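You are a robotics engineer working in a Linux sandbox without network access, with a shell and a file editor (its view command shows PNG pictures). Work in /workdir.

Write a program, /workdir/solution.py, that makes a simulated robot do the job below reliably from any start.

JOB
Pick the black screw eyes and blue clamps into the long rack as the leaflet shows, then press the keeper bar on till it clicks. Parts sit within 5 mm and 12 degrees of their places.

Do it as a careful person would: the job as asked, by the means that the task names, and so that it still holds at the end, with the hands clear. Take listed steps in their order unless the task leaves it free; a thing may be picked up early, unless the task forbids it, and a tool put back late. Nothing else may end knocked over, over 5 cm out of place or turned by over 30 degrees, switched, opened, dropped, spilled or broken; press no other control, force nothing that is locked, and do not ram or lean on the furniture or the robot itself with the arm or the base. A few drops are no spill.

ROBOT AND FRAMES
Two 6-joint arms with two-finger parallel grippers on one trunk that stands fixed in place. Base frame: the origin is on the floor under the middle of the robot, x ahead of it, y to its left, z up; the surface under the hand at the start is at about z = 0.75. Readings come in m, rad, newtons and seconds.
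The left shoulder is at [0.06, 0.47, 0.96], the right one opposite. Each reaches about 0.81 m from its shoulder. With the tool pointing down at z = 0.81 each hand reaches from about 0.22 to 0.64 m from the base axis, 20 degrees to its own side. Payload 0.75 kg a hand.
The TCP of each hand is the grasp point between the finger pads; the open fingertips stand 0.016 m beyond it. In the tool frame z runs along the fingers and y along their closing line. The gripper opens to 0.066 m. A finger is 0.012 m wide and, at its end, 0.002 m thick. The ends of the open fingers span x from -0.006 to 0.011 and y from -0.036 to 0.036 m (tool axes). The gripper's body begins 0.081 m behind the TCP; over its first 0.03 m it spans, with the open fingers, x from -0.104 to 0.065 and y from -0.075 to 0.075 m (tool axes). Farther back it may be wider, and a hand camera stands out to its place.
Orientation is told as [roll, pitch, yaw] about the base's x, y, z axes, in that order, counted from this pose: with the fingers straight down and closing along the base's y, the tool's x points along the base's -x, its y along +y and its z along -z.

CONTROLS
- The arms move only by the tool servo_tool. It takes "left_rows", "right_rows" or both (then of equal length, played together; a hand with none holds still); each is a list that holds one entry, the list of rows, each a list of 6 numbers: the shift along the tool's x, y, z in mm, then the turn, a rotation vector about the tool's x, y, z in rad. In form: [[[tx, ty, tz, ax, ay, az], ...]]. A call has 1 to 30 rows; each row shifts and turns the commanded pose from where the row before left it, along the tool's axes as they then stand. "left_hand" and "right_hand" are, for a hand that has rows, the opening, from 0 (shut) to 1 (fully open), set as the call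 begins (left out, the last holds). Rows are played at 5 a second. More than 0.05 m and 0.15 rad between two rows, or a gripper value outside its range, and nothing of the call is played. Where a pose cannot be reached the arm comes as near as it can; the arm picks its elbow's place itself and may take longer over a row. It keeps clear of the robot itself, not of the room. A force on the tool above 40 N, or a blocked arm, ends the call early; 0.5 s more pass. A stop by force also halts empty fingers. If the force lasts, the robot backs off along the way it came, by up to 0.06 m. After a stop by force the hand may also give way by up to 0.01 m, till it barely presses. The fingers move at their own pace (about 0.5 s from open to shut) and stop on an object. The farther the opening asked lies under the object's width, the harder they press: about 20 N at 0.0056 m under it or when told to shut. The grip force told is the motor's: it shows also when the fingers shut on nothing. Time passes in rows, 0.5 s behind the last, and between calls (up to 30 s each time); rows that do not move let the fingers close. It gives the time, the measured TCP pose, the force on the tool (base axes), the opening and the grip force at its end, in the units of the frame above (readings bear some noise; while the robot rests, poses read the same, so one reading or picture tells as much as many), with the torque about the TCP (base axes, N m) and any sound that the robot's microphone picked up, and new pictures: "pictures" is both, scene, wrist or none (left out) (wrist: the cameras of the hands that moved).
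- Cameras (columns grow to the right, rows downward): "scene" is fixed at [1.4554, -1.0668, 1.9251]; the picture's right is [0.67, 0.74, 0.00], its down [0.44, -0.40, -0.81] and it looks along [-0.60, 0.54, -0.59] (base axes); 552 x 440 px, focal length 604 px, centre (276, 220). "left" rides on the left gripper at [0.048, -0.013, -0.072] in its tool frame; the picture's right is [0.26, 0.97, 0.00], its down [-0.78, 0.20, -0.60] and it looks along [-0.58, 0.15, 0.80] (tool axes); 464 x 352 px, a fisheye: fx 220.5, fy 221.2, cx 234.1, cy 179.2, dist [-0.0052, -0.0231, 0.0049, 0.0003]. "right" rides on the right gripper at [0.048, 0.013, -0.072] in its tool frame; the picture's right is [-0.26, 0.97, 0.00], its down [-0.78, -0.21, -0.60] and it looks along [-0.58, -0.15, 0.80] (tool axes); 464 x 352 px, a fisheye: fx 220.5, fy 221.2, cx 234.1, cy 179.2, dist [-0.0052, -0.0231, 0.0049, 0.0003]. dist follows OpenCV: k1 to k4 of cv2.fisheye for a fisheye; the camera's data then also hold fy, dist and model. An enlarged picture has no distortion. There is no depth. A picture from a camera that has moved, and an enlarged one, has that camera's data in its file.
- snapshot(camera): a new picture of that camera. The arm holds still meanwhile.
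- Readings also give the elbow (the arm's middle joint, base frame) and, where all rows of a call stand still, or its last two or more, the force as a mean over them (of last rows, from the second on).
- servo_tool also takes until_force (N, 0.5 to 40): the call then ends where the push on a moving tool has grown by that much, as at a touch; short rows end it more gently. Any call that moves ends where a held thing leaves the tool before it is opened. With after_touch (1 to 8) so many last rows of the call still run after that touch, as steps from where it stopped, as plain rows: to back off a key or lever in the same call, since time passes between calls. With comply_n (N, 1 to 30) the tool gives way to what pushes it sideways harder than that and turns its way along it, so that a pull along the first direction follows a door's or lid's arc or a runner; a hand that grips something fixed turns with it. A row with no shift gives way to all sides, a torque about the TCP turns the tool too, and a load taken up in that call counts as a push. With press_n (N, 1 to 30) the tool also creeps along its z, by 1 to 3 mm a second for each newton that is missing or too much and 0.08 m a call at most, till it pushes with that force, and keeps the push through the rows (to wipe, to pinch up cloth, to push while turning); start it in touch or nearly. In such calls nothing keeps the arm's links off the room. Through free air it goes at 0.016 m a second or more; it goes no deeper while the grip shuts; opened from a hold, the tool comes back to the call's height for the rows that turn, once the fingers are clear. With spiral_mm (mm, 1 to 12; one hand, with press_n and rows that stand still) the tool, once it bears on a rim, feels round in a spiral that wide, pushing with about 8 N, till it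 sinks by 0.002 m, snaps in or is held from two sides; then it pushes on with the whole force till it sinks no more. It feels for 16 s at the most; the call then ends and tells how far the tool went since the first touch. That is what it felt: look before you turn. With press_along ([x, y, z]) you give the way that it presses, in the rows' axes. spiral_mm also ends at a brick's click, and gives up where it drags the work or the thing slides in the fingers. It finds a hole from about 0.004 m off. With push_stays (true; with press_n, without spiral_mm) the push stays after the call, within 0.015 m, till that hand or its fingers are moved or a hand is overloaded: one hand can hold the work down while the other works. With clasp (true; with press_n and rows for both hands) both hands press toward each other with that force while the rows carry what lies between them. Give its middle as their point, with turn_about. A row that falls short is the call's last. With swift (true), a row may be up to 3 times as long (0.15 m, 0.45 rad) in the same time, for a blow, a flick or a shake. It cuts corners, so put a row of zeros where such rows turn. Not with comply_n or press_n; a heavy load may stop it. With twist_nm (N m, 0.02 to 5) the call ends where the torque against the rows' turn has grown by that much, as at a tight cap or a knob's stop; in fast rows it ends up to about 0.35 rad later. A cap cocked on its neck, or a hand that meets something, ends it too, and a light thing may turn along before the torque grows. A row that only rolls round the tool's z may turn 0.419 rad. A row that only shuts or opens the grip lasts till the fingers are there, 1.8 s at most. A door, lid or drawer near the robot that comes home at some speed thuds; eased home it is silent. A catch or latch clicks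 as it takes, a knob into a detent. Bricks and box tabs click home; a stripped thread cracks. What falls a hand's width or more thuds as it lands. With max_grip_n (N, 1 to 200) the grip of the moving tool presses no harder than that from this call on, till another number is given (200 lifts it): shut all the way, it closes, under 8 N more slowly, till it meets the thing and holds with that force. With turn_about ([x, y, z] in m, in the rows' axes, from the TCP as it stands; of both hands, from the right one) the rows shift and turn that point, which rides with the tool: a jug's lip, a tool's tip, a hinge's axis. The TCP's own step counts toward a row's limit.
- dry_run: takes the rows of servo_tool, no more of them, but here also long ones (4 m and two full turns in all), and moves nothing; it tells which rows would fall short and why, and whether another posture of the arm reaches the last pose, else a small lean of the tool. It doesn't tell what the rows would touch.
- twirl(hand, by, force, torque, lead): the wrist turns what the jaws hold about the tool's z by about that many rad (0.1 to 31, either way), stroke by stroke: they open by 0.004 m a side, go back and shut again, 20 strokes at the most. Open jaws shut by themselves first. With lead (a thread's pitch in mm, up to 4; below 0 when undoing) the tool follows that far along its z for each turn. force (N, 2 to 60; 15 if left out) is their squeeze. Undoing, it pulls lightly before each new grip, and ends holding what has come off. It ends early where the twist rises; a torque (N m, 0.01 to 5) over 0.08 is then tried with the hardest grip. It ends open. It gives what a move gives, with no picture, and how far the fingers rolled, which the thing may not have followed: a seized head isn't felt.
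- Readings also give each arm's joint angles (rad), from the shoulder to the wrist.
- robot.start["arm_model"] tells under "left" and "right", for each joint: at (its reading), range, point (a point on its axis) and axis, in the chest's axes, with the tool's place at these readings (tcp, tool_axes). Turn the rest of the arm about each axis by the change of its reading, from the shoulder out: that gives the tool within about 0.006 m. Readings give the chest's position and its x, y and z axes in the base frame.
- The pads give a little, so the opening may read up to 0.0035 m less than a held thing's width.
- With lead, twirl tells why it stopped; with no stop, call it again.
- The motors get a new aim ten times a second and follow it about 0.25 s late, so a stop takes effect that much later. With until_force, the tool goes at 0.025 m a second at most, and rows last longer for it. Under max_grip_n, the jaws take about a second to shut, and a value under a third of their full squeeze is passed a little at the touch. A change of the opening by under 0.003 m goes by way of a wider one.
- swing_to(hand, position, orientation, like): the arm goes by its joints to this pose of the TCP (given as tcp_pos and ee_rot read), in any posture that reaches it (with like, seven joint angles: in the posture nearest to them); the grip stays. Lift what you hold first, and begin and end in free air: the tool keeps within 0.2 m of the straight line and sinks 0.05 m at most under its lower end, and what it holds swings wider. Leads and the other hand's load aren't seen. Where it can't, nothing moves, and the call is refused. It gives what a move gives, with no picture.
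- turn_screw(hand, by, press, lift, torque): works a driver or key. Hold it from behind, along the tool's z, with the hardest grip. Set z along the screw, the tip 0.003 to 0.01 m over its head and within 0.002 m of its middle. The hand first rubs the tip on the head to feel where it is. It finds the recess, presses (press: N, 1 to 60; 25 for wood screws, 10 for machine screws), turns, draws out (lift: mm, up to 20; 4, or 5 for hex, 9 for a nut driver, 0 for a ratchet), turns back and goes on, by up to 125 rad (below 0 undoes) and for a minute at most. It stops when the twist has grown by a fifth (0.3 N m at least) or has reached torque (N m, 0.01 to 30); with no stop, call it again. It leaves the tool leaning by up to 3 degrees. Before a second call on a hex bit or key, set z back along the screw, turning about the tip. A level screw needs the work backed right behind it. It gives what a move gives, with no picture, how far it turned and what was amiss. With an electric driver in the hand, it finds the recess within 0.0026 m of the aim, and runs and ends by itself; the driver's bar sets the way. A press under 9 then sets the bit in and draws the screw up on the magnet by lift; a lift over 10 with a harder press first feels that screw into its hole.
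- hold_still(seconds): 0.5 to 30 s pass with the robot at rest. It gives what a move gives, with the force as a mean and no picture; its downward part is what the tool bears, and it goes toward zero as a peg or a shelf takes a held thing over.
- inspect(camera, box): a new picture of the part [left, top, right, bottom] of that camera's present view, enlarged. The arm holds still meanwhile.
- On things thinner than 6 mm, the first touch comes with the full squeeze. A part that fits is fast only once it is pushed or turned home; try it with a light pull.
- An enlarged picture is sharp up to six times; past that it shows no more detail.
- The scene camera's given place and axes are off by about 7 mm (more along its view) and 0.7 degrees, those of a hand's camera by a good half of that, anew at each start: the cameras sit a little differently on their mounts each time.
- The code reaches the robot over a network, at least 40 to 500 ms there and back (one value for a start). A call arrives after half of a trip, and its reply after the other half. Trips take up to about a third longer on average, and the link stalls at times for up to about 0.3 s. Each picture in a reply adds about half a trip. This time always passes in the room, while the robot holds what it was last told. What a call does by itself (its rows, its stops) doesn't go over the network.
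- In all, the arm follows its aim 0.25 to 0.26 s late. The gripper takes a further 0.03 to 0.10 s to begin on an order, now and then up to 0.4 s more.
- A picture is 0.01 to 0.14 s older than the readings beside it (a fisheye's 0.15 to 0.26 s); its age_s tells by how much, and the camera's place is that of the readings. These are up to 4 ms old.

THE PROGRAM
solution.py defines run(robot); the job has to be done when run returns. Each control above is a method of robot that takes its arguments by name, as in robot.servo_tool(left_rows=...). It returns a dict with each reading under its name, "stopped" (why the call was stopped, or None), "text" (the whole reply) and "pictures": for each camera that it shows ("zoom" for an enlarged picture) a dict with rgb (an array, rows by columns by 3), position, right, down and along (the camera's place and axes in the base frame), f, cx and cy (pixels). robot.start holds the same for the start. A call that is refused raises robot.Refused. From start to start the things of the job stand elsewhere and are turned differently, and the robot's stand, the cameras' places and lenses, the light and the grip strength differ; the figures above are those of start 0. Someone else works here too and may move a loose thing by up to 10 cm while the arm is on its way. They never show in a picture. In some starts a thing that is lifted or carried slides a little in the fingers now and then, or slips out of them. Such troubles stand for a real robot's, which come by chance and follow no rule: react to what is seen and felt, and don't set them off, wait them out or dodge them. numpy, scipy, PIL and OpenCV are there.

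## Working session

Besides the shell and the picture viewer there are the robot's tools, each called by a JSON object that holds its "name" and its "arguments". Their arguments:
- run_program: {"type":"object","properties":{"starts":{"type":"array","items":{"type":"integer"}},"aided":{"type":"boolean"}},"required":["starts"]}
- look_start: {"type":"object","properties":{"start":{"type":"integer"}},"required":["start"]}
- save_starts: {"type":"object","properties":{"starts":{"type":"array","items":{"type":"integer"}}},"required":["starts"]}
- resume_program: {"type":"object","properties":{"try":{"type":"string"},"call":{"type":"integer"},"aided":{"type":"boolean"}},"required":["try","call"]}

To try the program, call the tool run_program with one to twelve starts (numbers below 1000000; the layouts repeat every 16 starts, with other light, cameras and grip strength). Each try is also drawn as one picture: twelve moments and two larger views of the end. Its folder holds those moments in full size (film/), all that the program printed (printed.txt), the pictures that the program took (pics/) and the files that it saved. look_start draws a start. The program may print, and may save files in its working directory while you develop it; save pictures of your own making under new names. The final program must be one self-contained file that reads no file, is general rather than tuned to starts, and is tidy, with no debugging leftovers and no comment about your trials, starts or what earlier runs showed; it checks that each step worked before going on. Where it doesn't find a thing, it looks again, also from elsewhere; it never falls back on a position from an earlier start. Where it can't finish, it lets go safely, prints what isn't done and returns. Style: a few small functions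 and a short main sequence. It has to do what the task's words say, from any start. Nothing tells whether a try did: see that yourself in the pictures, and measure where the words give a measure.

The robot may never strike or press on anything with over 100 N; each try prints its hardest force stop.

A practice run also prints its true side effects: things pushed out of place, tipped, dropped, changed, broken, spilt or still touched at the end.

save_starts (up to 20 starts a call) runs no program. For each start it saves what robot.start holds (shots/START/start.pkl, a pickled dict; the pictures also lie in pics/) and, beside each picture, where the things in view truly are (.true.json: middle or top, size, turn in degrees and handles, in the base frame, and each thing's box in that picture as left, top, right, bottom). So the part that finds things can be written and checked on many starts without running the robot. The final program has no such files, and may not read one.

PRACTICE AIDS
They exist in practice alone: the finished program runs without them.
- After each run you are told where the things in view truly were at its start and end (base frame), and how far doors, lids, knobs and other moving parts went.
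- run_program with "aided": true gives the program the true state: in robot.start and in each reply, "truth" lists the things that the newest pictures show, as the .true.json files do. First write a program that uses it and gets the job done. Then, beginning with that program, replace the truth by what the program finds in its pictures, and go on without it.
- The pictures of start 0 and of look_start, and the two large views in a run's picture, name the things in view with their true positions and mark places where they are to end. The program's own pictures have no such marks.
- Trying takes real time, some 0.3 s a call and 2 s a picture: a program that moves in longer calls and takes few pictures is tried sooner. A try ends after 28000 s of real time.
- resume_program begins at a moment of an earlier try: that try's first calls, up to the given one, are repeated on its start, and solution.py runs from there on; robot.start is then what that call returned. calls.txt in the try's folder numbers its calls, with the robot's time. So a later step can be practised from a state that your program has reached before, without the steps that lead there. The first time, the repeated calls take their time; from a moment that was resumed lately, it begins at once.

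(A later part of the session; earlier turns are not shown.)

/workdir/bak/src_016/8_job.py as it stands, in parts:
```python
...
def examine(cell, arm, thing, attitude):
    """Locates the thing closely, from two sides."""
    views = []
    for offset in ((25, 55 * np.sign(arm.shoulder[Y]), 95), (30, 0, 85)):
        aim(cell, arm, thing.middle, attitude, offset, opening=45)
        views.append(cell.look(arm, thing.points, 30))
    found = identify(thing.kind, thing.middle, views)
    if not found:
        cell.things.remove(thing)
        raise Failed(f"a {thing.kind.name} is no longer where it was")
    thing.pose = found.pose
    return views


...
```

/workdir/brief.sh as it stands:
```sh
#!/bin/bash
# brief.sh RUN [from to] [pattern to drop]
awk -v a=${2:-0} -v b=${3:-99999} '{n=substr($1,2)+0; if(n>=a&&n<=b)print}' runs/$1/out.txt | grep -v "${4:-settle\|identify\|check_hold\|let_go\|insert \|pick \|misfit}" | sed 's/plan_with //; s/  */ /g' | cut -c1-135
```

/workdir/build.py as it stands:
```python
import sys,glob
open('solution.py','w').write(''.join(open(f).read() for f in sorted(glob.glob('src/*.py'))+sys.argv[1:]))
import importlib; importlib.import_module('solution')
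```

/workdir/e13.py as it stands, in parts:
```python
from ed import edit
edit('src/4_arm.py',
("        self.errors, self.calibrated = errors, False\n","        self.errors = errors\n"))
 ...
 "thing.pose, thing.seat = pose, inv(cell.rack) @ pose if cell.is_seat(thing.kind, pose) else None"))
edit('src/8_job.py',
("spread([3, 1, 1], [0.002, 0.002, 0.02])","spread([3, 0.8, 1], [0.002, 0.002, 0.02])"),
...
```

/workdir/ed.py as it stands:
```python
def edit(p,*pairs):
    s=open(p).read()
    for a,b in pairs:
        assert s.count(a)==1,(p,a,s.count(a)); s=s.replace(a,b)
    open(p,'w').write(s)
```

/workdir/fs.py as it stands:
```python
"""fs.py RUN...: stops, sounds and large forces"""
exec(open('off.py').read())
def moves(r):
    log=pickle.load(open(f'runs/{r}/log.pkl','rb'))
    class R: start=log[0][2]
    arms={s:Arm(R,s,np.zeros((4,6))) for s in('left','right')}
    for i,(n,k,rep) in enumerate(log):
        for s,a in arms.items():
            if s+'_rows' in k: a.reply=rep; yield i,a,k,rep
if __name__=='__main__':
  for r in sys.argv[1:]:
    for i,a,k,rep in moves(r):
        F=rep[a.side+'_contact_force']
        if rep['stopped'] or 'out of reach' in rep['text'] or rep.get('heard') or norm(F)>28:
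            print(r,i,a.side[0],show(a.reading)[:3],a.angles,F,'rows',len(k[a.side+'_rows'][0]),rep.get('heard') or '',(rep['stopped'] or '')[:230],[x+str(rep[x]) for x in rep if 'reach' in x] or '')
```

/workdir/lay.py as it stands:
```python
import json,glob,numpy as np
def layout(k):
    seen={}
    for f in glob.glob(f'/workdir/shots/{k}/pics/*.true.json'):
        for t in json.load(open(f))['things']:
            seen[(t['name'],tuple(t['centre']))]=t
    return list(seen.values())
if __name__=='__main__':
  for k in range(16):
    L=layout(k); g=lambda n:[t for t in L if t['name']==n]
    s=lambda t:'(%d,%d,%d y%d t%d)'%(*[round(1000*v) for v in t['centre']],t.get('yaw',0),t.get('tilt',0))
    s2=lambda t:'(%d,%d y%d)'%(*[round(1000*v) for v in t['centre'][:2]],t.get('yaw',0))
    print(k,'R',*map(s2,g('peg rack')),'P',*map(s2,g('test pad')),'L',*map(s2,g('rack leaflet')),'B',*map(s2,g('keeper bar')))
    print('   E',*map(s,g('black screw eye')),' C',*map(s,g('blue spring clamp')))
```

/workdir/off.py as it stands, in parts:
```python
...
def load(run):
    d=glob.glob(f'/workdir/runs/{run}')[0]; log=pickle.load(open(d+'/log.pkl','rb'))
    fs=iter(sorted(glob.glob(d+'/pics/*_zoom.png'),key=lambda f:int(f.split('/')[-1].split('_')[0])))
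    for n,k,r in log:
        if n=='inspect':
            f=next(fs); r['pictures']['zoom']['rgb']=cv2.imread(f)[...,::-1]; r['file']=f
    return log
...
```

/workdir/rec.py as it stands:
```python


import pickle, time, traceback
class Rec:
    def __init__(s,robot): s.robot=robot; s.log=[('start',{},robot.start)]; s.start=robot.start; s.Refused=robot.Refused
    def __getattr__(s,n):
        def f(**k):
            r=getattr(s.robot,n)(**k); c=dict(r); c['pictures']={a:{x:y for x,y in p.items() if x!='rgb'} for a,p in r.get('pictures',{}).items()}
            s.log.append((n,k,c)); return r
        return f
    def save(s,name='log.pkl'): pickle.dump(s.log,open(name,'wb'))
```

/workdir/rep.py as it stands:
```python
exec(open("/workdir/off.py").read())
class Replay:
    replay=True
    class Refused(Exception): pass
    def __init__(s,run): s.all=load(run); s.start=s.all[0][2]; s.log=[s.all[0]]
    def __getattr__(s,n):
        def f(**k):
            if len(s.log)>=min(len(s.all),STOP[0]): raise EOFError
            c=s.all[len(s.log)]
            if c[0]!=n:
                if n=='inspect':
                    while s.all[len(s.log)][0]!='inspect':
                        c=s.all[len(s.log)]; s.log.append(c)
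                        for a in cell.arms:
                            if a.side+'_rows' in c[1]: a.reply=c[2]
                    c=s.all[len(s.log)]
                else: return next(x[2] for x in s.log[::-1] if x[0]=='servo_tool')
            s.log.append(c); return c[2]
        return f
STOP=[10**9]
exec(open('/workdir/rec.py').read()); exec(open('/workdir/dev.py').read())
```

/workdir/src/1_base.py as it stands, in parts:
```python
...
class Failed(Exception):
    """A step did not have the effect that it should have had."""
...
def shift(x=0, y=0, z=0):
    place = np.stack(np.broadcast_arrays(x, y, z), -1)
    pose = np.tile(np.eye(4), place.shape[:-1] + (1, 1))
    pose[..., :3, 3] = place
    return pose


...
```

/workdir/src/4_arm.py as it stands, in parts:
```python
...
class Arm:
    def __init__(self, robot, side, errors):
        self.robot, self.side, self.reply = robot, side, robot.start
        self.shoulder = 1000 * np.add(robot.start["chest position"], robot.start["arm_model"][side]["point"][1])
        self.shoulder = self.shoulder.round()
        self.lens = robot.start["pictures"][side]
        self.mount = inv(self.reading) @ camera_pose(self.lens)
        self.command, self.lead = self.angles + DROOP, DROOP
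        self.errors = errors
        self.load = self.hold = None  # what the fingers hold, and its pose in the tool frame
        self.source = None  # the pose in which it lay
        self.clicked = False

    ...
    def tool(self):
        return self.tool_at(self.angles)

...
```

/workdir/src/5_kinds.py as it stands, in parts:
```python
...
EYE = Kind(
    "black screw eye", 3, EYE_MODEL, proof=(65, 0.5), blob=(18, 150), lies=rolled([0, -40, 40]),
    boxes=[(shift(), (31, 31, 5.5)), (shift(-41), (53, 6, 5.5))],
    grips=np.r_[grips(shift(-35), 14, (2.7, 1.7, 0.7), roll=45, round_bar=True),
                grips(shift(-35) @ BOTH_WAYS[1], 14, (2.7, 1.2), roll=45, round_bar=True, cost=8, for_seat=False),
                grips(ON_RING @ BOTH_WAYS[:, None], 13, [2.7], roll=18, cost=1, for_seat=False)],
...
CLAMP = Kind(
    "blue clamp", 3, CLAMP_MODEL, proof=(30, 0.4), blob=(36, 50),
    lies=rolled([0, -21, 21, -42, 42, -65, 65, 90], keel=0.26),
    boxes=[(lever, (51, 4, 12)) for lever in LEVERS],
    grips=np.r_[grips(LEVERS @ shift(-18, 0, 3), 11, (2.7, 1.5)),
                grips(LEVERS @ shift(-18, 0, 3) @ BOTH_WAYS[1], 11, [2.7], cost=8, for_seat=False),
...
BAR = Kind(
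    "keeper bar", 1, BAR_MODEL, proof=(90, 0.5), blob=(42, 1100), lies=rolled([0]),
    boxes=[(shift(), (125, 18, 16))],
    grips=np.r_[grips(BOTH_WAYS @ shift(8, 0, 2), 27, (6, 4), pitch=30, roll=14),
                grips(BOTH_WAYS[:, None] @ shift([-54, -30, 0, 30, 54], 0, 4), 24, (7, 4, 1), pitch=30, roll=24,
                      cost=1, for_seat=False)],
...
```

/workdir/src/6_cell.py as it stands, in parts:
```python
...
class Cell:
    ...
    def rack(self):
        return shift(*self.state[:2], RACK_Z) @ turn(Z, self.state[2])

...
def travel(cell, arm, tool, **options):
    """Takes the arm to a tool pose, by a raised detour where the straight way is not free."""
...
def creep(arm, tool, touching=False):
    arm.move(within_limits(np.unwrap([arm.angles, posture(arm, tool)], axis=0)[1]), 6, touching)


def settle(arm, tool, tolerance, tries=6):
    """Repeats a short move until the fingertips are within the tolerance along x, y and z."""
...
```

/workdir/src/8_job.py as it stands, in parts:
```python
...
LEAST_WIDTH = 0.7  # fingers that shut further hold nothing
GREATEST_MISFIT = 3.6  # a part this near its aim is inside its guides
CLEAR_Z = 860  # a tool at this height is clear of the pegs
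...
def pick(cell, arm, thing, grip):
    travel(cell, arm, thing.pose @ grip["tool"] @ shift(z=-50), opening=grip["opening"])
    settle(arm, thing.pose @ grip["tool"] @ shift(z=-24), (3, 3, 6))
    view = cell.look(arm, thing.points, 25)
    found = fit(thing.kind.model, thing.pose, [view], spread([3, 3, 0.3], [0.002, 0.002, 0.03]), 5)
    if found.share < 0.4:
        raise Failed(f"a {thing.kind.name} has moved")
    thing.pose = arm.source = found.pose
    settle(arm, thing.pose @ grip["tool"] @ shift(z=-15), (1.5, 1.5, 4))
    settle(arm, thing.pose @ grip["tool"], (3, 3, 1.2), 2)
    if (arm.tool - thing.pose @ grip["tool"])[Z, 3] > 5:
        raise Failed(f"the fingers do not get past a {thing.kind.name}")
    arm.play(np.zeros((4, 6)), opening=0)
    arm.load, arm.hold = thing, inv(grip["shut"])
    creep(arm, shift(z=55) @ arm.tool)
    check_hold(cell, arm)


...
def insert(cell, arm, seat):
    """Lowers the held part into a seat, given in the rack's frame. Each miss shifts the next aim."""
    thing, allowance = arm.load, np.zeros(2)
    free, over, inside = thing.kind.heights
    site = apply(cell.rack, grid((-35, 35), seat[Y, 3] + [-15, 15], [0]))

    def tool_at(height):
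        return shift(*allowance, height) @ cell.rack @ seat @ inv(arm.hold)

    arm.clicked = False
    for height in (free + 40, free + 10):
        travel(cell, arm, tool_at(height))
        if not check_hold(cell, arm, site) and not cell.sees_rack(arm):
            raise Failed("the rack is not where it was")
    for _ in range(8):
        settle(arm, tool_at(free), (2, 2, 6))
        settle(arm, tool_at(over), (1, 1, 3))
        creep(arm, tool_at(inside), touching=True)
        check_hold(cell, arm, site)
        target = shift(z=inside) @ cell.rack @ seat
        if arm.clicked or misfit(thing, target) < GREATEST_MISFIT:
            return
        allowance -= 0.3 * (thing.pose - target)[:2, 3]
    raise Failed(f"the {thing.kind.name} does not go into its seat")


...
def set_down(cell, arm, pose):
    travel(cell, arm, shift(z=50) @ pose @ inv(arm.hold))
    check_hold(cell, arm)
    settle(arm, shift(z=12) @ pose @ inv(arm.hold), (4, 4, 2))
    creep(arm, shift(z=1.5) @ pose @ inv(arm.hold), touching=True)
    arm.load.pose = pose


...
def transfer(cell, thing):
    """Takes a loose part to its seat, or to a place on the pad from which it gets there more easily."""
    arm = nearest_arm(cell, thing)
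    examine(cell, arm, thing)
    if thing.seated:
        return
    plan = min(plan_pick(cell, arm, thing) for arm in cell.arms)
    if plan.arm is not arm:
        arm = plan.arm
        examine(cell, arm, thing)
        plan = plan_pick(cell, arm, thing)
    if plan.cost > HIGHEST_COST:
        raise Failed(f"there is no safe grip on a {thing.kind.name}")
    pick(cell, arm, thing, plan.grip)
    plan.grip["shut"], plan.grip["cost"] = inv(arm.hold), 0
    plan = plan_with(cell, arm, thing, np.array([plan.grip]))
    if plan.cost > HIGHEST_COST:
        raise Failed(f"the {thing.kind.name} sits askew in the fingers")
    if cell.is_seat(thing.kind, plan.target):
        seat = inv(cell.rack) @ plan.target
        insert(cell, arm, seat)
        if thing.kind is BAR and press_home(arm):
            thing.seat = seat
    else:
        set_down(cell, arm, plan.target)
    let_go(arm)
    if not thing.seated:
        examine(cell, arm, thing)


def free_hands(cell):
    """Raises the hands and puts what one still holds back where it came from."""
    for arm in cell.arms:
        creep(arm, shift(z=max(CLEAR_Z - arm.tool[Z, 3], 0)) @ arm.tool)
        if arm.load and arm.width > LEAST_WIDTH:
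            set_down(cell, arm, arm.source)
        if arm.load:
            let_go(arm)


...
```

View /workdir/tmp/a.png

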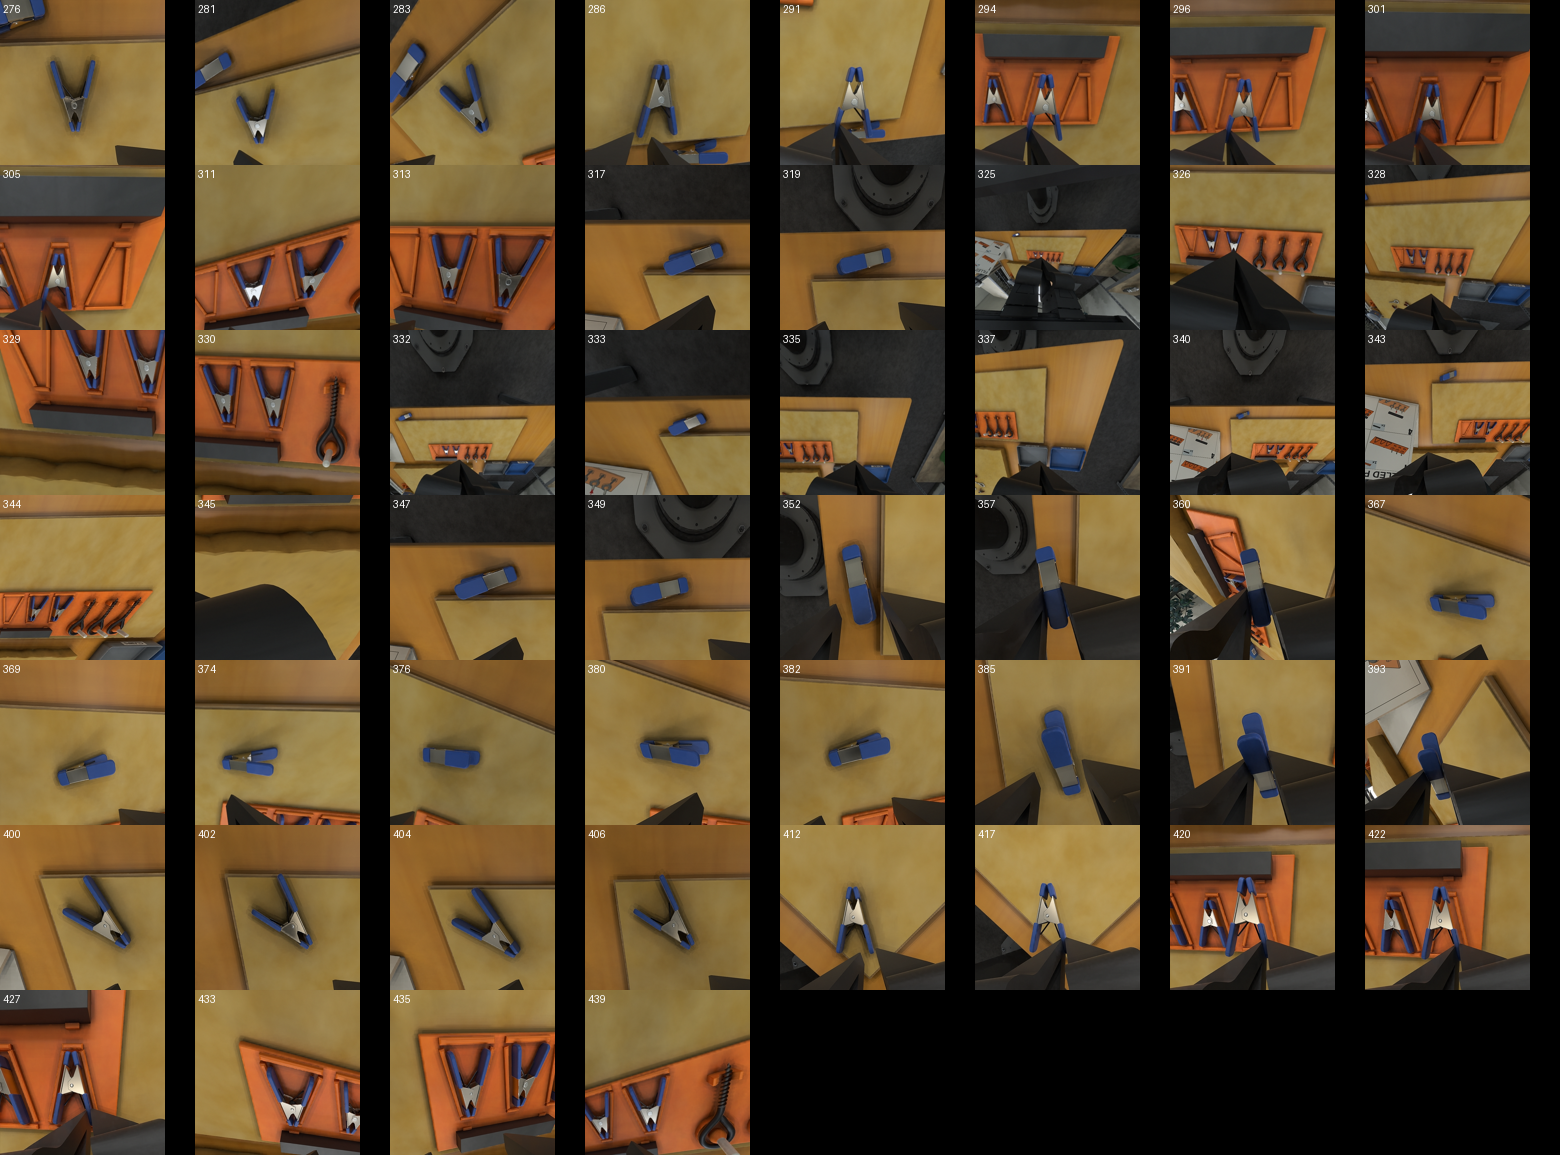

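```bash
cd /workdir && python - <<'E'
from ed import edit
edit('src/4_arm.py',("self.source = None  # the pose in which it lay","self.source = None  # the pose of the tool as it picked that up"))
edit('src/8_job.py',
("GREATEST_MISFIT = 3.6  # a part this near its aim is inside its guides","MISFITS = np.linspace(3.6, 6, 8)  # a part this near its aim is inside its guides; each miss eases the limit"),
("    thing.pose = arm.source = found.pose\n","    thing.pose = found.pose\n"),
('''    arm.load, arm.hold = thing, inv(grip["shut"])''','''    arm.load, arm.hold, arm.source = thing, inv(grip["shut"]), arm.tool'''),
("    for _ in range(8):\n        settle(arm, tool_at(free)","    for limit in MISFITS:\n        settle(arm, tool_at(free)"),
("< GREATEST_MISFIT:","< limit:"),
('''        creep(arm, shift(z=max(CLEAR_Z - arm.tool[Z, 3], 0)) @ arm.tool)
        if arm.load and arm.width > LEAST_WIDTH:
            set_down(cell, arm, arm.source)
''','''        creep(arm, shift(z=max(CLEAR_Z - arm.tool[Z, 3], 0)) @ arm.tool, touching=True)
        if arm.load and arm.width > LEAST_WIDTH:
            travel(cell, arm, arm.source @ shift(z=-50))
            creep(arm, arm.source @ shift(z=-3), touching=True)
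'''))
E
sed -n 30,80p mock.py; python build.py rec.py dev.py
```

```text
            if w>s.w[a] and a in s.held: s.fall(s.held.pop(a)[0])
            if w==0 and s.w[a]>5:
                tip=(s.T[a]@FINGERTIP@shift(z=-4))[:3,3]
                for t in s.things:
                    if overlap(tip[None],3.5,[(t.pose@p,z) for p,z in t.kind.boxes])>0: s.held[a]=t,inv(s.T[a])@t.pose
            s.w[a]={EYE:5,CLAMP:2.3,BAR:17.5}[s.held[a][0].kind] if a in s.held else w
        assert 1<=len(k[a+'_rows'][0])<=30
        for row in k[a+'_rows'][0]:
            assert norm(row[:3])<=50 and norm(row[3:])<=.15
            c=s.cmd[a]@twist(row); q=A.inverse(c)
            if norm((A.links(q)[1]-c)[:3,3])>3 or q[4]>2.2 or abs(q[5])>3.054 or abs(q-A.inverse(s.cmd[a])).max()>1: text='out of reach'; say('OUT OF REACH',str(q)); break
            s.cmd[a]=c
        s.T[a]=A.links(A.inverse(s.cmd[a])+[0,.014,.003,0,.004,0])[1]
        q=A.inverse(s.T[a]); old=getattr(A,'q',q); A.q=np.clip(old,q-FRICTION_SLACK,q+FRICTION_SLACK); s.T[a]=A.links(A.q)[1]
        if a in s.held:
            t,h=s.held[a]; t.pose=s.T[a]@h; s.carried+=1
            if 'press_n' in k: more['heard']='snap'
            if s.trouble=='slip' and s.carried in(3,30): s.fall(s.held.pop(a)[0]); s.w[a]=0; stopped='left the tool'; t.pose=shift(-110,10,-6)@t.pose; s.fall(t)
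            if s.trouble=='rack' and s.carried==12:
                D=shift(-30,40)
                for u in s.things:
                    if (abs(apply(inv(s.rack),u.middle)[0,:2])<(50,165)).all() and u is not t: u.pose=D@u.pose
                s.rack=D@s.rack
        if s.trouble=='move' and abs(s.w[a]-14)<.1: t=min(s.things,key=lambda t:norm(t.middle-s.T[a][:3,3])); t.pose=shift(10,-70)@t.pose; s.fall(t); s.trouble=''
        return s.reply(**more)|dict(text=text,stopped=stopped)
    def inspect(s,camera,box):
        A=s.arm[camera]; C=s.T[camera]@A.mount; u=(grid(box[::2],box[1::2])-[A.lens['cx'],A.lens['cy']])/A.lens['f']; assert box[2]>box[0] and box[3]>box[1],box
        u=unit(u)*np.tan(np.minimum(norm(u,axis=1,keepdims=True),1.134)); f=464/np.ptp(u,axis=0).max(); c=232-f*(u.max(0)+u.min(0))/2
        im=np.zeros((928,928,3),np.uint8); im[:]=(225,155,70); Ci=inv(C)
        def px(p): l=apply(Ci,p); return ((l[:,:2]/np.maximum(l[:,2:],5)*f+c)*2-.5).clip(-2e4,2e4),l[:,2]
        def hull(p,col):
            p=np.array(p); z=apply(Ci,p)[:,2]; q=list(p[z>=10])+[a+(b-a)*(10-za)/(zb-za) for a,za in zip(p,z) for b,zb in zip(p,z) if za<10<zb]
            if len(q)>2: cv2.fillConvexPoly(im,cv2.convexHull((px(np.array(q))[0]*4).round().astype(np.int32)),col,8,2)
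        def rods(m,T,col,r=0):
            p=apply(T,np.vstack([m[:,:3]+k*m[:,3:6] for k in(-.8,0,.8)])); u,z=px(p)
            for v,d,R in zip(u,z,np.tile(m[:,9]+r,3)):
                if d>10: cv2.circle(im,(int(v[0]*4),int(v[1]*4)),int(8*f*R/d),col,-1,8,2)
        B=lambda T,size:apply(T,grid(*[(-.5,.5)]*3)*size)
        hull(B(s.pad,(220,560,0)),(200,165,65)); hull(B(s.foam@shift(200,-180),(400,550,0)),(180,140,50)); hull(B(s.leaf,(193,420,0)),(210,210,205)); hull(B(s.leaf@PANEL,(297,420,0)),(210,210,205))
        hull(B(s.rack@shift(z=-3),(99,329,5)),(215,98,38))
        for p in POCKETS:
            for T,l in((shift(y=13.9)@turn(Z,-.263),48),(shift(y=-13.9)@turn(Z,.263),48),(shift(-29.5)@turn(Z,np.pi/2),36)): hull(B(s.rack@p@T@shift(z=3.2),(l,3.1,0)),(255,120,48))
        for p in PEGS: hull(apply(s.rack@p,arc(16.6,7,count=25)),(255,120,48))
        for t in s.things:
            if t.kind is not BAR: rods(t.kind.model,t.pose,(45,45,45) if t.kind is EYE else (40,55,120))
        rods(RACK_MODEL[RACK_MODEL[:,11]==WHITE],s.rack,(215,205,195))
        for t in s.things:
            if t.kind is BAR: hull(t.hulls[0],(50,28,12)); hull(t.hulls[0][1::2],(60,60,62))
        for fg in np.concatenate([finger_corners(s.w[camera],b) for b in(0,70)],1): hull(apply(s.T[camera],fg),(35,35,35))
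        return dict(pictures=dict(zoom=dict(rgb=cv2.resize(im,(464,464),interpolation=cv2.INTER_AREA),f=f,cx=c[0],cy=c[1])))
if __name__=='__main__':
```

```bash
cd /workdir && cat > inj.py <<'E'

_ins=insert; _gave={EYE:1,CLAMP:2,BAR:1}
def insert(cell,arm,seat):
    if _gave[arm.load.kind]:
        _gave[arm.load.kind]-=1
        travel(cell,arm,shift(z=arm.load.kind.heights[0]+10)@cell.rack@seat@inv(arm.hold))
        raise Failed("practice give-up")
    return _ins(cell,arm,seat)
E
tail -6 mock.py; sed -i "s|^if __name__=='__main__':|if os.environ.get('INJ'): exec(open('inj.py').read())\nif __name__=='__main__':|" mock.py
(INJ=1 OMP_NUM_THREADS=1 timeout 550 python mock.py 10 2>&1 | tail -8) & (OMP_NUM_THREADS=1 timeout 550 python mock.py 8 rack 2>&1 | tail -5); wait; python build.py rec.py dev.py inj.py
```

```text
            if t.kind is BAR: hull(t.hulls[0],(50,28,12)); hull(t.hulls[0][1::2],(60,60,62))
        for fg in np.concatenate([finger_corners(s.w[camera],b) for b in(0,70)],1): hull(apply(s.T[camera],fg),(35,35,35))
        return dict(pictures=dict(zoom=dict(rgb=cv2.resize(im,(464,464),interpolation=cv2.INTER_AREA),f=f,cx=c[0],cy=c[1])))
if __name__=='__main__':
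    k=int(sys.argv[1]); m=Mock(k,(sys.argv+[''])[2]); Rec.save=lambda s:0; t=time.time(); dev(m,_run,f'tmp/mock{k}.txt')
    print(k,'calls',len(_robot[0].log),'cpu %.0f'%(time.time()-t))
Setback: the rack is not where it was.
The rack is filled and the keeper bar is on.
8 calls 397 cpu 48
Setback: practice give-up.
Setback: practice give-up.
Setback: practice give-up.
Setback: practice give-up.
The rack is filled and the keeper bar is on.
10 calls 528 cpu 66
```

{"name": "run_program", "arguments": {"starts": [119,122,124,116], "aided": true}}

```text
start 119: the program ran to its end; ended at 1231 s after 757 calls; force stops 0; side effects: none; picture: runs/029_start119/film.png
truly, at the start (base frame, m): peg rack middle [0.448, -0.073, 0.789], turned -87.0 degrees; black screw eye middle [0.384, 0.273, 0.759], turned 155.0 degrees; black screw eye middle [0.295, 0.161, 0.764], turned -100.0 degrees; black screw eye middle [0.332, -0.089, 0.764], turned 75.0 degrees; blue spring clamp middle [0.342, -0.289, 0.767], turned -79.0 degrees; blue spring clamp middle [0.268, 0.047, 0.768], turned -96.0 degrees; blue spring clamp middle [0.275, -0.138, 0.764], turned -79.0 degrees; keeper bar middle [0.523, -0.132, 0.758], turned -93.0 degrees; test pad middle [0.39, -0.02, 0.755], turned -90.0 degrees; clamp lever middle [0.269, 0.05, 0.752], turned to -0.0 degrees (shut 0.0, open 27.0); clamp lever middle [0.327, -0.292, 0.767], turned to -0.0 degrees (shut 0.0, open 27.0); clamp lever middle [0.262, -0.14, 0.756], turned to -0.0 degrees (shut 0.0, open 27.0); rack leaflet middle [0.399, -0.563, 0.883], turned -92.0 degrees; clamp tray middle [0.562, 0.21, 0.766], turned -90.0 degrees; screw eye middle [0.696, -0.266, 0.793], turned -74.0 degrees; spring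 clamp middle [0.697, -0.159, 0.796], turned 60.0 degrees
truly, at the end (base frame, m): peg rack middle [0.445, -0.074, 0.789], turned -88.0 degrees; black screw eye middle [0.441, 0.061, 0.778], turned -179.0 degrees; black screw eye middle [0.442, 0.014, 0.778], turned -178.0 degrees; black screw eye middle [0.445, -0.033, 0.778], turned -178.0 degrees; blue spring clamp middle [0.429, -0.088, 0.773], turned 2.0 degrees; blue spring clamp middle [0.431, -0.143, 0.773], turned 2.0 degrees; blue spring clamp middle [0.431, -0.198, 0.773], turned 2.0 degrees; keeper bar middle [0.468, 0.015, 0.815], turned 92.0 degrees; rack leaflet middle [0.399, -0.563, 0.883], turned -92.0 degrees; clamp lever middle [0.433, -0.214, 0.773], turned to -0.0 degrees (shut 0.0, open 27.0)
truly, parts that move: clamp lever turns from 0 (shut) to 27 (open) degrees: -0 at the start, -0 to -0 on the way, -0 at the end; clamp lever turns from 0 (shut) to 27 (open) degrees: -0 at the start, -0 to -0 on the way, -0 at the end; clamp lever turns from 0 (shut) to 27 (open) degrees: -0 at the start, -0 to -0 on the way, -0 at the end; clamp lever turns from 0 (shut) to 27 (open) degrees: -0 at the start, -0 to -0 on the way, -0 at the end; clamp lever turns from 0 (shut) to 27 (open) degrees: -0 at the start, -0 to -0 on the way, -0 at the end; clamp lever turns from 0 (shut) to 27 (open) degrees: -0 at the start, -0 to -0 on the way, -0 at the end; clamp lever turns from 0 (shut) to 27 (open) degrees: -0 at the start, -0 to -0 on the way, -0 at the end; clamp lever turns from 0 (shut) to 27 (open) degrees: -0 at the start, -0 to -0 on the way, -0 at the end
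Setback: practice give-up.
Setback: practice give-up.
Setback: practice give-up.
Setback: the fingers do not get past a keeper bar.
Setback: the fingers do not get past a keeper bar.
Setback: practice give-up.
The rack is filled and the keeper bar is on.

start 122: the program ran to its end; ended at 1488 s after 834 calls; force stops 0; side effects: none; picture: runs/029_start122/film.png
truly, at the start (base frame, m): peg rack middle [0.388, 0.08, 0.789], turned -90.0 degrees; black screw eye middle [0.381, 0.308, 0.764], turned -15.0 degrees; black screw eye middle [0.297, 0.29, 0.764], turned 99.0 degrees; black screw eye middle [0.21, -0.09, 0.753], turned 82.0 degrees; blue spring clamp middle [0.225, 0.036, 0.756], turned -82.0 degrees; blue spring clamp middle [0.264, 0.146, 0.767], turned -89.0 degrees; blue spring clamp middle [0.296, 0.06, 0.767], turned -105.0 degrees; keeper bar middle [0.425, 0.0, 0.775], turned -90.0 degrees; clamp lever middle [0.281, 0.064, 0.767], turned to -0.0 degrees (shut 0.0, open 27.0); test pad middle [0.34, 0.08, 0.755], turned -90.0 degrees; clamp lever middle [0.209, 0.033, 0.756], turned to -0.0 degrees (shut 0.0, open 27.0); clamp lever middle [0.248, 0.145, 0.767], turned to -0.0 degrees (shut 0.0, open 27.0); spring clamp middle [0.647, -0.059, 0.796], turned 60.0 degrees; clamp lever middle [0.662, -0.067, 0.796], turned to -0.0 degrees (shut 0.0, open 27.0); clamp tray middle [0.512, 0.31, 0.766], turned -90.0 degrees; screw eye middle [0.646, -0.166, 0.793], turned -74.0 degrees
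truly, at the end (base frame, m): peg rack middle [0.389, 0.08, 0.789], turned -90.0 degrees; black screw eye middle [0.391, 0.214, 0.778], turned 179.0 degrees; black screw eye middle [0.389, 0.121, 0.778], turned 179.0 degrees; black screw eye middle [0.389, 0.167, 0.778], turned 179.0 degrees; blue spring clamp middle [0.373, -0.043, 0.773], turned 0.0 degrees; blue spring clamp middle [0.372, 0.013, 0.773], turned 1.0 degrees; blue spring clamp middle [0.372, 0.066, 0.773], turned -2.0 degrees; keeper bar middle [0.415, 0.168, 0.815], turned -90.0 degrees; rack leaflet middle [0.329, -0.477, 0.883], turned -90.0 degrees
truly, parts that move: clamp lever turns from 0 (shut) to 27 (open) degrees: -0 at the start, -0 to -0 on the way, -0 at the end; clamp lever turns from 0 (shut) to 27 (open) degrees: -0 at the start, -0 to -0 on the way, -0 at the end; clamp lever turns from 0 (shut) to 27 (open) degrees: -0 at the start, -0 to -0 on the way, -0 at the end; clamp lever turns from 0 (shut) to 27 (open) degrees: -0 at the start, -0 to -0 on the way, -0 at the end; clamp lever turns from 0 (shut) to 27 (open) degrees: -0 at the start, -0 to -0 on the way, -0 at the end; clamp lever turns from 0 (shut) to 27 (open) degrees: -0 at the start, -0 to -0 on the way, -0 at the end; clamp lever turns from 0 (shut) to 27 (open) degrees: -0 at the start, -0 to -0 on the way, -0 at the end; clamp lever turns from 0 (shut) to 27 (open) degrees: -0 at the start, -0 to -0 on the way, -0 at the end
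Setback: practice give-up.
Setback: practice give-up.
Setback: practice give-up.
Setback: a blue clamp has moved.
Setback: a blue clamp has moved.
Setback: a blue clamp has moved.
Setback: a blue clamp has moved.
Setback: a blue clamp has moved.
Setback: practice give-up.
The rack is filled and the keeper bar is on.

start 124: the program ran to its end; ended at 1144 s after 707 calls; force stops 0; side effects: none; picture: runs/029_start124/film.png
truly, at the start (base frame, m): peg rack middle [0.538, 0.13, 0.789], turned -90.0 degrees; black screw eye middle [0.414, 0.116, 0.764], turned -21.0 degrees; black screw eye middle [0.391, 0.301, 0.764], turned -98.0 degrees; black screw eye middle [0.488, -0.146, 0.764], turned -176.0 degrees; blue spring clamp middle [0.366, -0.098, 0.752], turned 103.0 degrees; blue spring clamp middle [0.395, 0.394, 0.767], turned 7.0 degrees; blue spring clamp middle [0.513, -0.085, 0.767], turned -100.0 degrees; keeper bar middle [0.575, 0.05, 0.775], turned -90.0 degrees; clamp lever middle [0.365, -0.093, 0.767], turned to -0.0 degrees (shut 0.0, open 27.0); clamp lever middle [0.398, 0.379, 0.767], turned to -0.0 degrees (shut 0.0, open 27.0); clamp lever middle [0.498, -0.083, 0.767], turned to -0.0 degrees (shut 0.0, open 27.0); test pad middle [0.49, 0.13, 0.755], turned -90.0 degrees; rack leaflet middle [0.497, -0.423, 0.883], turned -99.0 degrees; clamp tray middle [0.662, 0.36, 0.766], turned -90.0 degrees
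truly, at the end (base frame, m): peg rack middle [0.537, 0.131, 0.789], turned -90.0 degrees; black screw eye middle [0.536, 0.219, 0.778], turned 179.0 degrees; black screw eye middle [0.538, 0.172, 0.778], turned 180.0 degrees; black screw eye middle [0.537, 0.265, 0.778], turned 179.0 degrees; blue spring clamp middle [0.52, 0.008, 0.773], turned 1.0 degrees; blue spring clamp middle [0.52, 0.063, 0.773], turned 0.0 degrees; blue spring clamp middle [0.518, 0.119, 0.773], turned 0.0 degrees; keeper bar middle [0.563, 0.219, 0.815], turned -90.0 degrees; rack leaflet middle [0.497, -0.423, 0.883], turned -99.0 degrees
truly, parts that move: clamp lever turns from 0 (shut) to 27 (open) degrees: -0 at the start, -0 to -0 on the way, -0 at the end; clamp lever turns from 0 (shut) to 27 (open) degrees: -0 at the start, -0 to -0 on the way, -0 at the end; clamp lever turns from 0 (shut) to 27 (open) degrees: -0 at the start, -0 to -0 on the way, -0 at the end; clamp lever turns from 0 (shut) to 27 (open) degrees: -0 at the start, -0 to -0 on the way, -0 at the end; clamp lever turns from 0 (shut) to 27 (open) degrees: -0 at the start, -0 to -0 on the way, -0 at the end; clamp lever turns from 0 (shut) to 27 (open) degrees: -0 at the start, -0 to -0 on the way, -0 at the end; clamp lever turns from 0 (shut) to 27 (open) degrees: -0 at the start, -0 to -0 on the way, -0 at the end; clamp lever turns from 0 (shut) to 27 (open) degrees: -0 at the start, -0 to -0 on the way, -0 at the end
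Setback: practice give-up.
Setback: practice give-up.
Setback: a blue clamp has moved.
Setback: practice give-up.
Setback: a blue clamp has moved.
Setback: practice give-up.
The rack is filled and the keeper bar is on.

start 116: the program ran to its end; ended at 1273 s after 802 calls; force stops 0; side effects: none; picture: runs/029_start116/film.png
truly, at the start (base frame, m): peg rack middle [0.438, 0.08, 0.789], turned -90.0 degrees; black screw eye middle [0.26, 0.114, 0.753], turned -86.0 degrees; black screw eye middle [0.306, 0.209, 0.764], turned 31.0 degrees; black screw eye middle [0.283, -0.1, 0.764], turned 74.0 degrees; blue spring clamp middle [0.519, -0.114, 0.756], turned -101.0 degrees; blue spring clamp middle [0.334, 0.283, 0.767], turned -162.0 degrees; blue spring clamp middle [0.295, -0.188, 0.767], turned 47.0 degrees; keeper bar middle [0.474, 0.0, 0.775], turned -90.0 degrees; clamp lever middle [0.308, -0.198, 0.767], turned to -0.0 degrees (shut 0.0, open 27.0); clamp lever middle [0.505, -0.113, 0.763], turned to -0.0 degrees (shut 0.0, open 27.0); clamp lever middle [0.329, 0.298, 0.767], turned to -0.0 degrees (shut 0.0, open 27.0); test pad middle [0.39, 0.08, 0.755], turned -90.0 degrees; rack leaflet middle [0.372, -0.46, 0.883], turned -85.0 degrees; clamp tray middle [0.562, 0.31, 0.766], turned -90.0 degrees; screw eye middle [0.696, -0.167, 0.793], turned -75.0 degrees
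truly, at the end (base frame, m): peg rack middle [0.438, 0.081, 0.789], turned -89.0 degrees; black screw eye middle [0.438, 0.169, 0.778], turned 180.0 degrees; black screw eye middle [0.439, 0.216, 0.778], turned 180.0 degrees; black screw eye middle [0.44, 0.122, 0.778], turned 180.0 degrees; blue spring clamp middle [0.422, 0.014, 0.773], turned 1.0 degrees; blue spring clamp middle [0.421, 0.069, 0.773], turned 1.0 degrees; blue spring clamp middle [0.423, -0.04, 0.773], turned 1.0 degrees; keeper bar middle [0.463, 0.169, 0.815], turned -89.0 degrees; rack leaflet middle [0.372, -0.46, 0.883], turned -85.0 degrees
truly, parts that move: clamp lever turns from 0 (shut) to 27 (open) degrees: -0 at the start, -0 to -0 on the way, -0 at the end; clamp lever turns from 0 (shut) to 27 (open) degrees: -0 at the start, -0 to -0 on the way, -0 at the end; clamp lever turns from 0 (shut) to 27 (open) degrees: -0 at the start, -0 to -0 on the way, -0 at the end; clamp lever turns from 0 (shut) to 27 (open) degrees: -0 at the start, -0 to -0 on the way, -0 at the end; clamp lever turns from 0 (shut) to 27 (open) degrees: -0 at the start, -0 to -0 on the way, -0 at the end; clamp lever turns from 0 (shut) to 27 (open) degrees: -0 at the start, -0 to -0 on the way, -0 at the end; clamp lever turns from 0 (shut) to 27 (open) degrees: -0 at the start, -0 to -0 on the way, -0 at the end; clamp lever turns from 0 (shut) to 27 (open) degrees: -0 at the start, -0 to -0 on the way, -0 at the end
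Setback: practice give-up.
Setback: practice give-up.
Setback: practice give-up.
Setback: the fingers do not get past a blue clamp.
Setback: the fingers do not get past a blue clamp.
Setback: the fingers do not get past a blue clamp.
Setback: the fingers do not get past a blue clamp.
Setback: the fingers do not get past a blue clamp.
Setback: practice give-up.
The rack is filled and the keeper bar is on.
```

```bash
cd /workdir && for k in 122 116; do echo == $k; grep -B7 'pick FAILED' runs/029_start$k/out.txt | grep -v '^--\|plan inf\|transfer\|identify' | sed 's/plan_with //; s/  */ /g' | cut -c1-125; done
```

```text
== 122
[380] plan 17.7 L grip<-17.6 12.1 0.5|-14.9 0.0 -20.0> to<370.1 7.9 773.0|1.2 0.0 0.0> 
[380] plan 8.4 R grip<-17.2 -13.6 1.3|11.4 9.4 -20.3> to<370.1 7.9 773.0|1.2 0.0 0.0> 
[386] examine R seated=False <-177.9 -37.1 -11.4|-83.7 0.0 0.0> 
[386] plan 4.6 R grip<-17.5 12.8 1.5|-14.9 0.0 -10.0> to<370.1 7.9 773.0|1.2 0.0 0.0> 
[386] pick R clamp<209.0 43.4 755.6|-82.6 0.0 0.0>
[388] settle True x1 z796 [ 1.9 -1. 0.8] 
[389] pick FAILED a blue clamp has moved
[451] plan 18.5 L grip<-17.6 12.1 0.5|-14.9 0.0 -20.0> to<370.9 -46.3 773.0|1.2 0.0 0.0> 
[451] plan 7.5 R grip<-17.2 -13.6 1.3|11.4 9.4 -20.3> to<370.9 -46.3 773.0|1.2 0.0 0.0> 
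[457] examine R seated=False <-178.0 -37.2 -11.4|-83.7 0.0 0.0> 
[457] plan 3.9 R grip<-17.5 12.8 1.5|-14.9 0.0 -10.0> to<370.9 -46.3 773.0|1.2 0.0 0.0> 
[457] pick R clamp<208.5 42.8 755.6|-82.4 0.0 0.0>
[459] settle True x1 z796 [0.1 0.7 0.1] 
[460] pick FAILED a blue clamp has moved
[494] plan 23.1 L grip<-17.3 -13.5 2.1|4.6 17.2 -31.6> to<260.6 -97.5 767.1|150.0 0.0 0.0> cpu2
[494] plan 7.0 R grip<-17.2 -13.6 1.3|11.4 9.4 -20.3> to<369.5 -46.1 773.0|1.1 0.0 0.0> 
[500] examine R seated=False <-176.5 -36.6 -11.2|-83.3 0.0 0.0> 
[500] plan 5.7 R grip<-17.5 12.8 1.5|-14.9 0.0 -10.0> to<369.5 -46.1 773.0|1.1 0.0 0.0> 
[500] pick R clamp<208.7 44.0 755.8|-82.2 0.0 0.0>
[502] settle True x1 z796 [-1.2 -0.9 0.4] 
[503] pick FAILED a blue clamp has moved
[537] plan 23.9 L grip<-17.6 12.1 0.5|-14.9 0.0 -20.0> to<369.8 -46.4 773.0|1.1 0.0 0.0> cpu2
[537] plan 7.2 R grip<-17.2 -13.6 1.3|11.4 9.4 -20.3> to<369.8 -46.4 773.0|1.1 0.0 0.0> 
[543] examine R seated=False <-177.8 -36.2 -11.2|-83.6 0.0 -0.0> 
[543] plan 4.2 R grip<-17.5 12.8 1.5|-14.9 0.0 -10.0> to<369.8 -46.4 773.0|1.1 0.0 0.0> 
[543] pick R clamp<207.7 44.1 755.8|-82.5 0.0 -0.0>
[545] settle True x1 z796 [ 0.7 -0.6 0.2] 
[546] pick FAILED a blue clamp has moved
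[607] plan 27.8 L grip<-17.3 -13.5 2.1|4.6 17.2 -31.6> to<261.0 -97.9 767.1|60.0 0.0 0.0> cpu2
[607] plan 10.0 R grip<-17.3 -13.4 2.0|7.8 18.7 -21.2> to<368.6 -46.5 773.0|1.1 0.0 0.0> 
[613] examine R seated=False <-176.1 -37.3 -10.9|-83.6 0.0 0.0> 
[613] plan 9.6 R grip<-17.3 -13.2 2.4|11.4 9.4 -20.3> to<368.6 -46.5 773.0|1.1 0.0 0.0> 
[613] pick R clamp<208.3 43.0 756.1|-82.5 0.0 0.0>
[615] settle True x1 z796 [0.2 0.3 0.2] 
[616] pick FAILED a blue clamp has moved
== 116
[367] examine R seated=False <77.2 -184.9 -12.8|-100.8 0.0 -0.0> 
[367] plan 202.0 L grip<-17.4 -12.9 2.8|178.8 25.7 -33.7> to<316.4 -166.2 767.1|-120.0 0.0 0.0> cpu2
[367] plan 22.9 R grip<-17.5 -12.6 0.3|14.9 0.0 10.0> to<422.3 1.9 773.0|-0.1 0.0 0.0> 
[367] pick R clamp<516.8 -107.2 754.2|-100.8 0.0 -0.0>
[369] settle True x1 z793 [ 0.4 -0.8 0.9] 
[371] settle True x1 z785 [ 0.4 -0.8 0.7] 
[373] settle False x2 z770 [0.5 1.1 7.9] 
[373] pick FAILED the fingers do not get past a blue clamp
[408] examine R seated=False <78.4 -183.2 -13.2|-100.5 -0.0 -0.0> 
[408] plan 337.8 L grip<-17.4 -13.2 3.4|178.9 37.2 -25.4> to<317.2 -166.8 769.9|-76.1 5.3 -20.4> 
[408] plan 29.2 R grip<-17.5 -12.8 1.5|14.9 0.0 10.0> to<421.3 0.3 773.0|-0.4 0.0 0.0> 
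[408] pick R clamp<516.4 -107.6 753.8|-100.9 -0.0 -0.0>
[412] settle True x1 z794 [1.3 0.3 3.7] 
[414] settle True x1 z785 [ 0.5 -0.5 -0.1] 
[416] settle False x2 z771 [0.1 0.8 6.9] 
[416] pick FAILED the fingers do not get past a blue clamp
[445] examine R seated=False <78.4 -182.8 -12.7|-100.5 -0.0 -0.0> 
[445] plan 412.8 L grip<-17.4 -12.9 2.8|178.8 25.7 -33.7> to<316.4 -167.2 767.1|-120.0 0.0 0.0> cpu2
[445] plan 23.1 R grip<-17.5 -12.6 0.3|14.9 0.0 10.0> to<421.8 -0.1 773.0|-0.3 0.0 0.0> 
[445] pick R clamp<517.2 -107.5 754.3|-100.8 -0.0 -0.0>
[447] settle True x1 z794 [ 0.1 -1.5 -0.1] 
[449] settle True x1 z785 [ 0.2 -0.7 -0.1] 
[451] settle False x2 z770 [-0.4 0.1 7.8] 
[451] pick FAILED the fingers do not get past a blue clamp
[508] examine R seated=False <78.7 -183.6 -12.0|-100.6 0.0 -0.0> 
[508] plan 343.9 L grip<-17.4 -12.9 2.8|178.8 25.7 -33.7> to<314.6 -167.0 767.1|-120.0 0.0 0.0> cpu3
[508] plan 16.6 R grip<-17.5 -12.8 1.5|14.9 0.0 10.0> to<420.8 0.4 773.0|-0.3 0.0 0.0> 
[508] pick R clamp<516.4 -107.9 755.0|-100.9 0.0 -0.0>
[512] settle True x1 z795 [-1.1 0.5 1.8] 
[514] settle True x1 z786 [-0.2 0.4 0.9] 
[516] settle False x2 z772 [-0. 1.4 6.1] 
[516] pick FAILED the fingers do not get past a blue clamp
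[578] examine R seated=False <78.9 -185.0 -12.4|-100.5 -0.0 -0.0> 
[578] plan 181.6 L grip<-17.4 -12.9 2.8|178.8 25.7 -33.7> to<315.8 -167.2 767.1|-120.0 0.0 0.0> 
[578] plan 10.7 R grip<-17.4 -12.9 2.4|13.1 -9.8 10.2> to<422.6 -0.0 773.0|-0.3 0.0 0.0> 
[578] pick R clamp<518.4 -109.7 754.6|-100.9 -0.0 -0.0>
[582] settle True x1 z795 [-0.1 -2.2 0. ] 
[584] settle True x1 z786 [ 0.1 -0. -1. ] 
[586] settle False x2 z771 [-0.3 3.8 6.8] 
[586] pick FAILED the fingers do not get past a blue clamp
```

```bash
cd /workdir; cat an19.py; cat pv.py; cat mv.py | head -20; ./brief.sh 029_start116 200 366 'identify\|let_go\|misfit' | grep -A8 'pick R clamp<51' | head -40; ./brief.sh 029_start116 600 700 'identify\|let_go\|misfit' | grep -B3 -A8 'pick R clamp<51' | head -20
```

```text
exec(open('rep.py').read())
run_name=sys.argv[1]; STOP[0]=int(sys.argv[2])
VIEWS={}
_look=Cell.look
def look(self,arm,points,margin):
    v=_look(self,arm,points,margin); VIEWS[len(_robot[0].log)-1]=dict(pose=v.pose.copy(),clear=v.clear.astype(bool),tool=arm.tool,rack=self.rack,shows=v.shows_rack,side=arm.side,width=arm.width,hold=arm.hold,things=[(t.kind.name,t.pose.copy(),t is arm.load) for t in self.things],state=self.state.copy(),cov=self.covariance.copy(),furn=dict(self.furniture),angles=arm.angles); return v
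Cell.look=look
dev(Replay(run_name),_run,'tmp/rep.txt')
pickle.dump(VIEWS,open(f'tmp/views_{run_name}.pkl','wb'))
"""pv.py RUN cols scale call call ... : montage of the pictures of those calls"""
exec(open('off.py').read())
log=load(sys.argv[1]); ims=[]; sc=float(sys.argv[3])
for c in map(int,sys.argv[4:]):
    im=cv2.resize(log[c][2]['pictures']['zoom']['rgb'][...,::-1].copy(),None,fx=sc,fy=sc,interpolation=cv2.INTER_AREA if sc<1 else cv2.INTER_CUBIC); cv2.putText(im,str(c),(3,14),0,0.5,(255,255,255),1); ims.append(im)
sheet(ims,int(sys.argv[2]))
"""mv.py RUN from to"""
import sys; A=sys.argv; __name__='x'; exec(open('fs.py').read())
for i,a,k,rep in moves(A[1]):
    if int(A[2])<=i<=int(A[3]): print(i,a.side[0],show(a.reading@DOWN),a.angles,rep[a.side+'_contact_force'],'w%.1f'%a.width,'rows',len(k[a.side+'_rows'][0]),rep.get('heard') or '','STOP' if rep['stopped'] else '')
[257] pick R clamp<510.9 -117.2 758.5|-101.5 6.5 -26.3>
[259] settle True x1 z807 [-2.3 -0.3 1.6] 
[261] settle True x1 z798 [-1. 0.3 0.2] 
[262] settle True x1 z783 [-0.7 -0.2 0.2] 
[265] check_hold w2.3 grip<-17.3 -13.2 2.0|15.1 -10.0 -0.0> plain n40/45 s0.91/0.80 rack False n22 s1.00 
[265] plan 0.3 R grip<-17.6 -12.1 1.4|9.9 -8.6 30.4> to<420.7 0.4 773.0|-0.3 0.0 0.0> 
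[266] transfer FAILED practice give-up
[266] PRINT Setback: practice give-up.
[266] free_hands
[646] examine R seated=False <78.3 -182.7 -12.4|-100.5 0.0 -0.0> 
[646] plan 186.0 L grip<-17.4 -12.9 2.8|178.8 25.7 -33.7> to<315.8 -165.4 767.1|-120.0 0.0 0.0> cpu3
[646] plan 15.7 R grip<-17.4 -12.9 2.4|13.1 -9.8 10.2> to<422.0 0.3 773.0|-0.3 0.0 0.0> 
[646] pick R clamp<517.2 -107.1 754.6|-100.7 0.0 -0.0>
[650] settle True x1 z795 [-1.1 0.1 0.7] 
[657] settle False x6 z786 [-0. 1.1 3.4] 
[659] settle False x2 z772 [2.4 0. 3.1] 
[662] check_hold w2.2 grip<-17.2 -13.1 3.8|15.2 -10.0 0.0> plain n40/41 s0.89/0.89 rack False n18 s1.00 
[662] plan 0.3 R grip<-17.4 -12.9 2.4|13.1 -9.8 10.2> to<422.0 0.3 773.0|-0.3 0.0 0.0> 
[662] insert R <-17.5 -75.9 6.0|0.0 0.0 0.0>
[664] check_hold w2.2 grip<-17.4 -13.2 4.4|15.2 -10.0 -0.0> plain n41/40 s0.93/0.91 rack True n174 s0.53 
[666] check_hold w2.2 grip<-17.4 -13.3 4.8|15.2 -10.0 0.0> plain n40/41 s0.93/0.89 rack True n144 s0.64 
```

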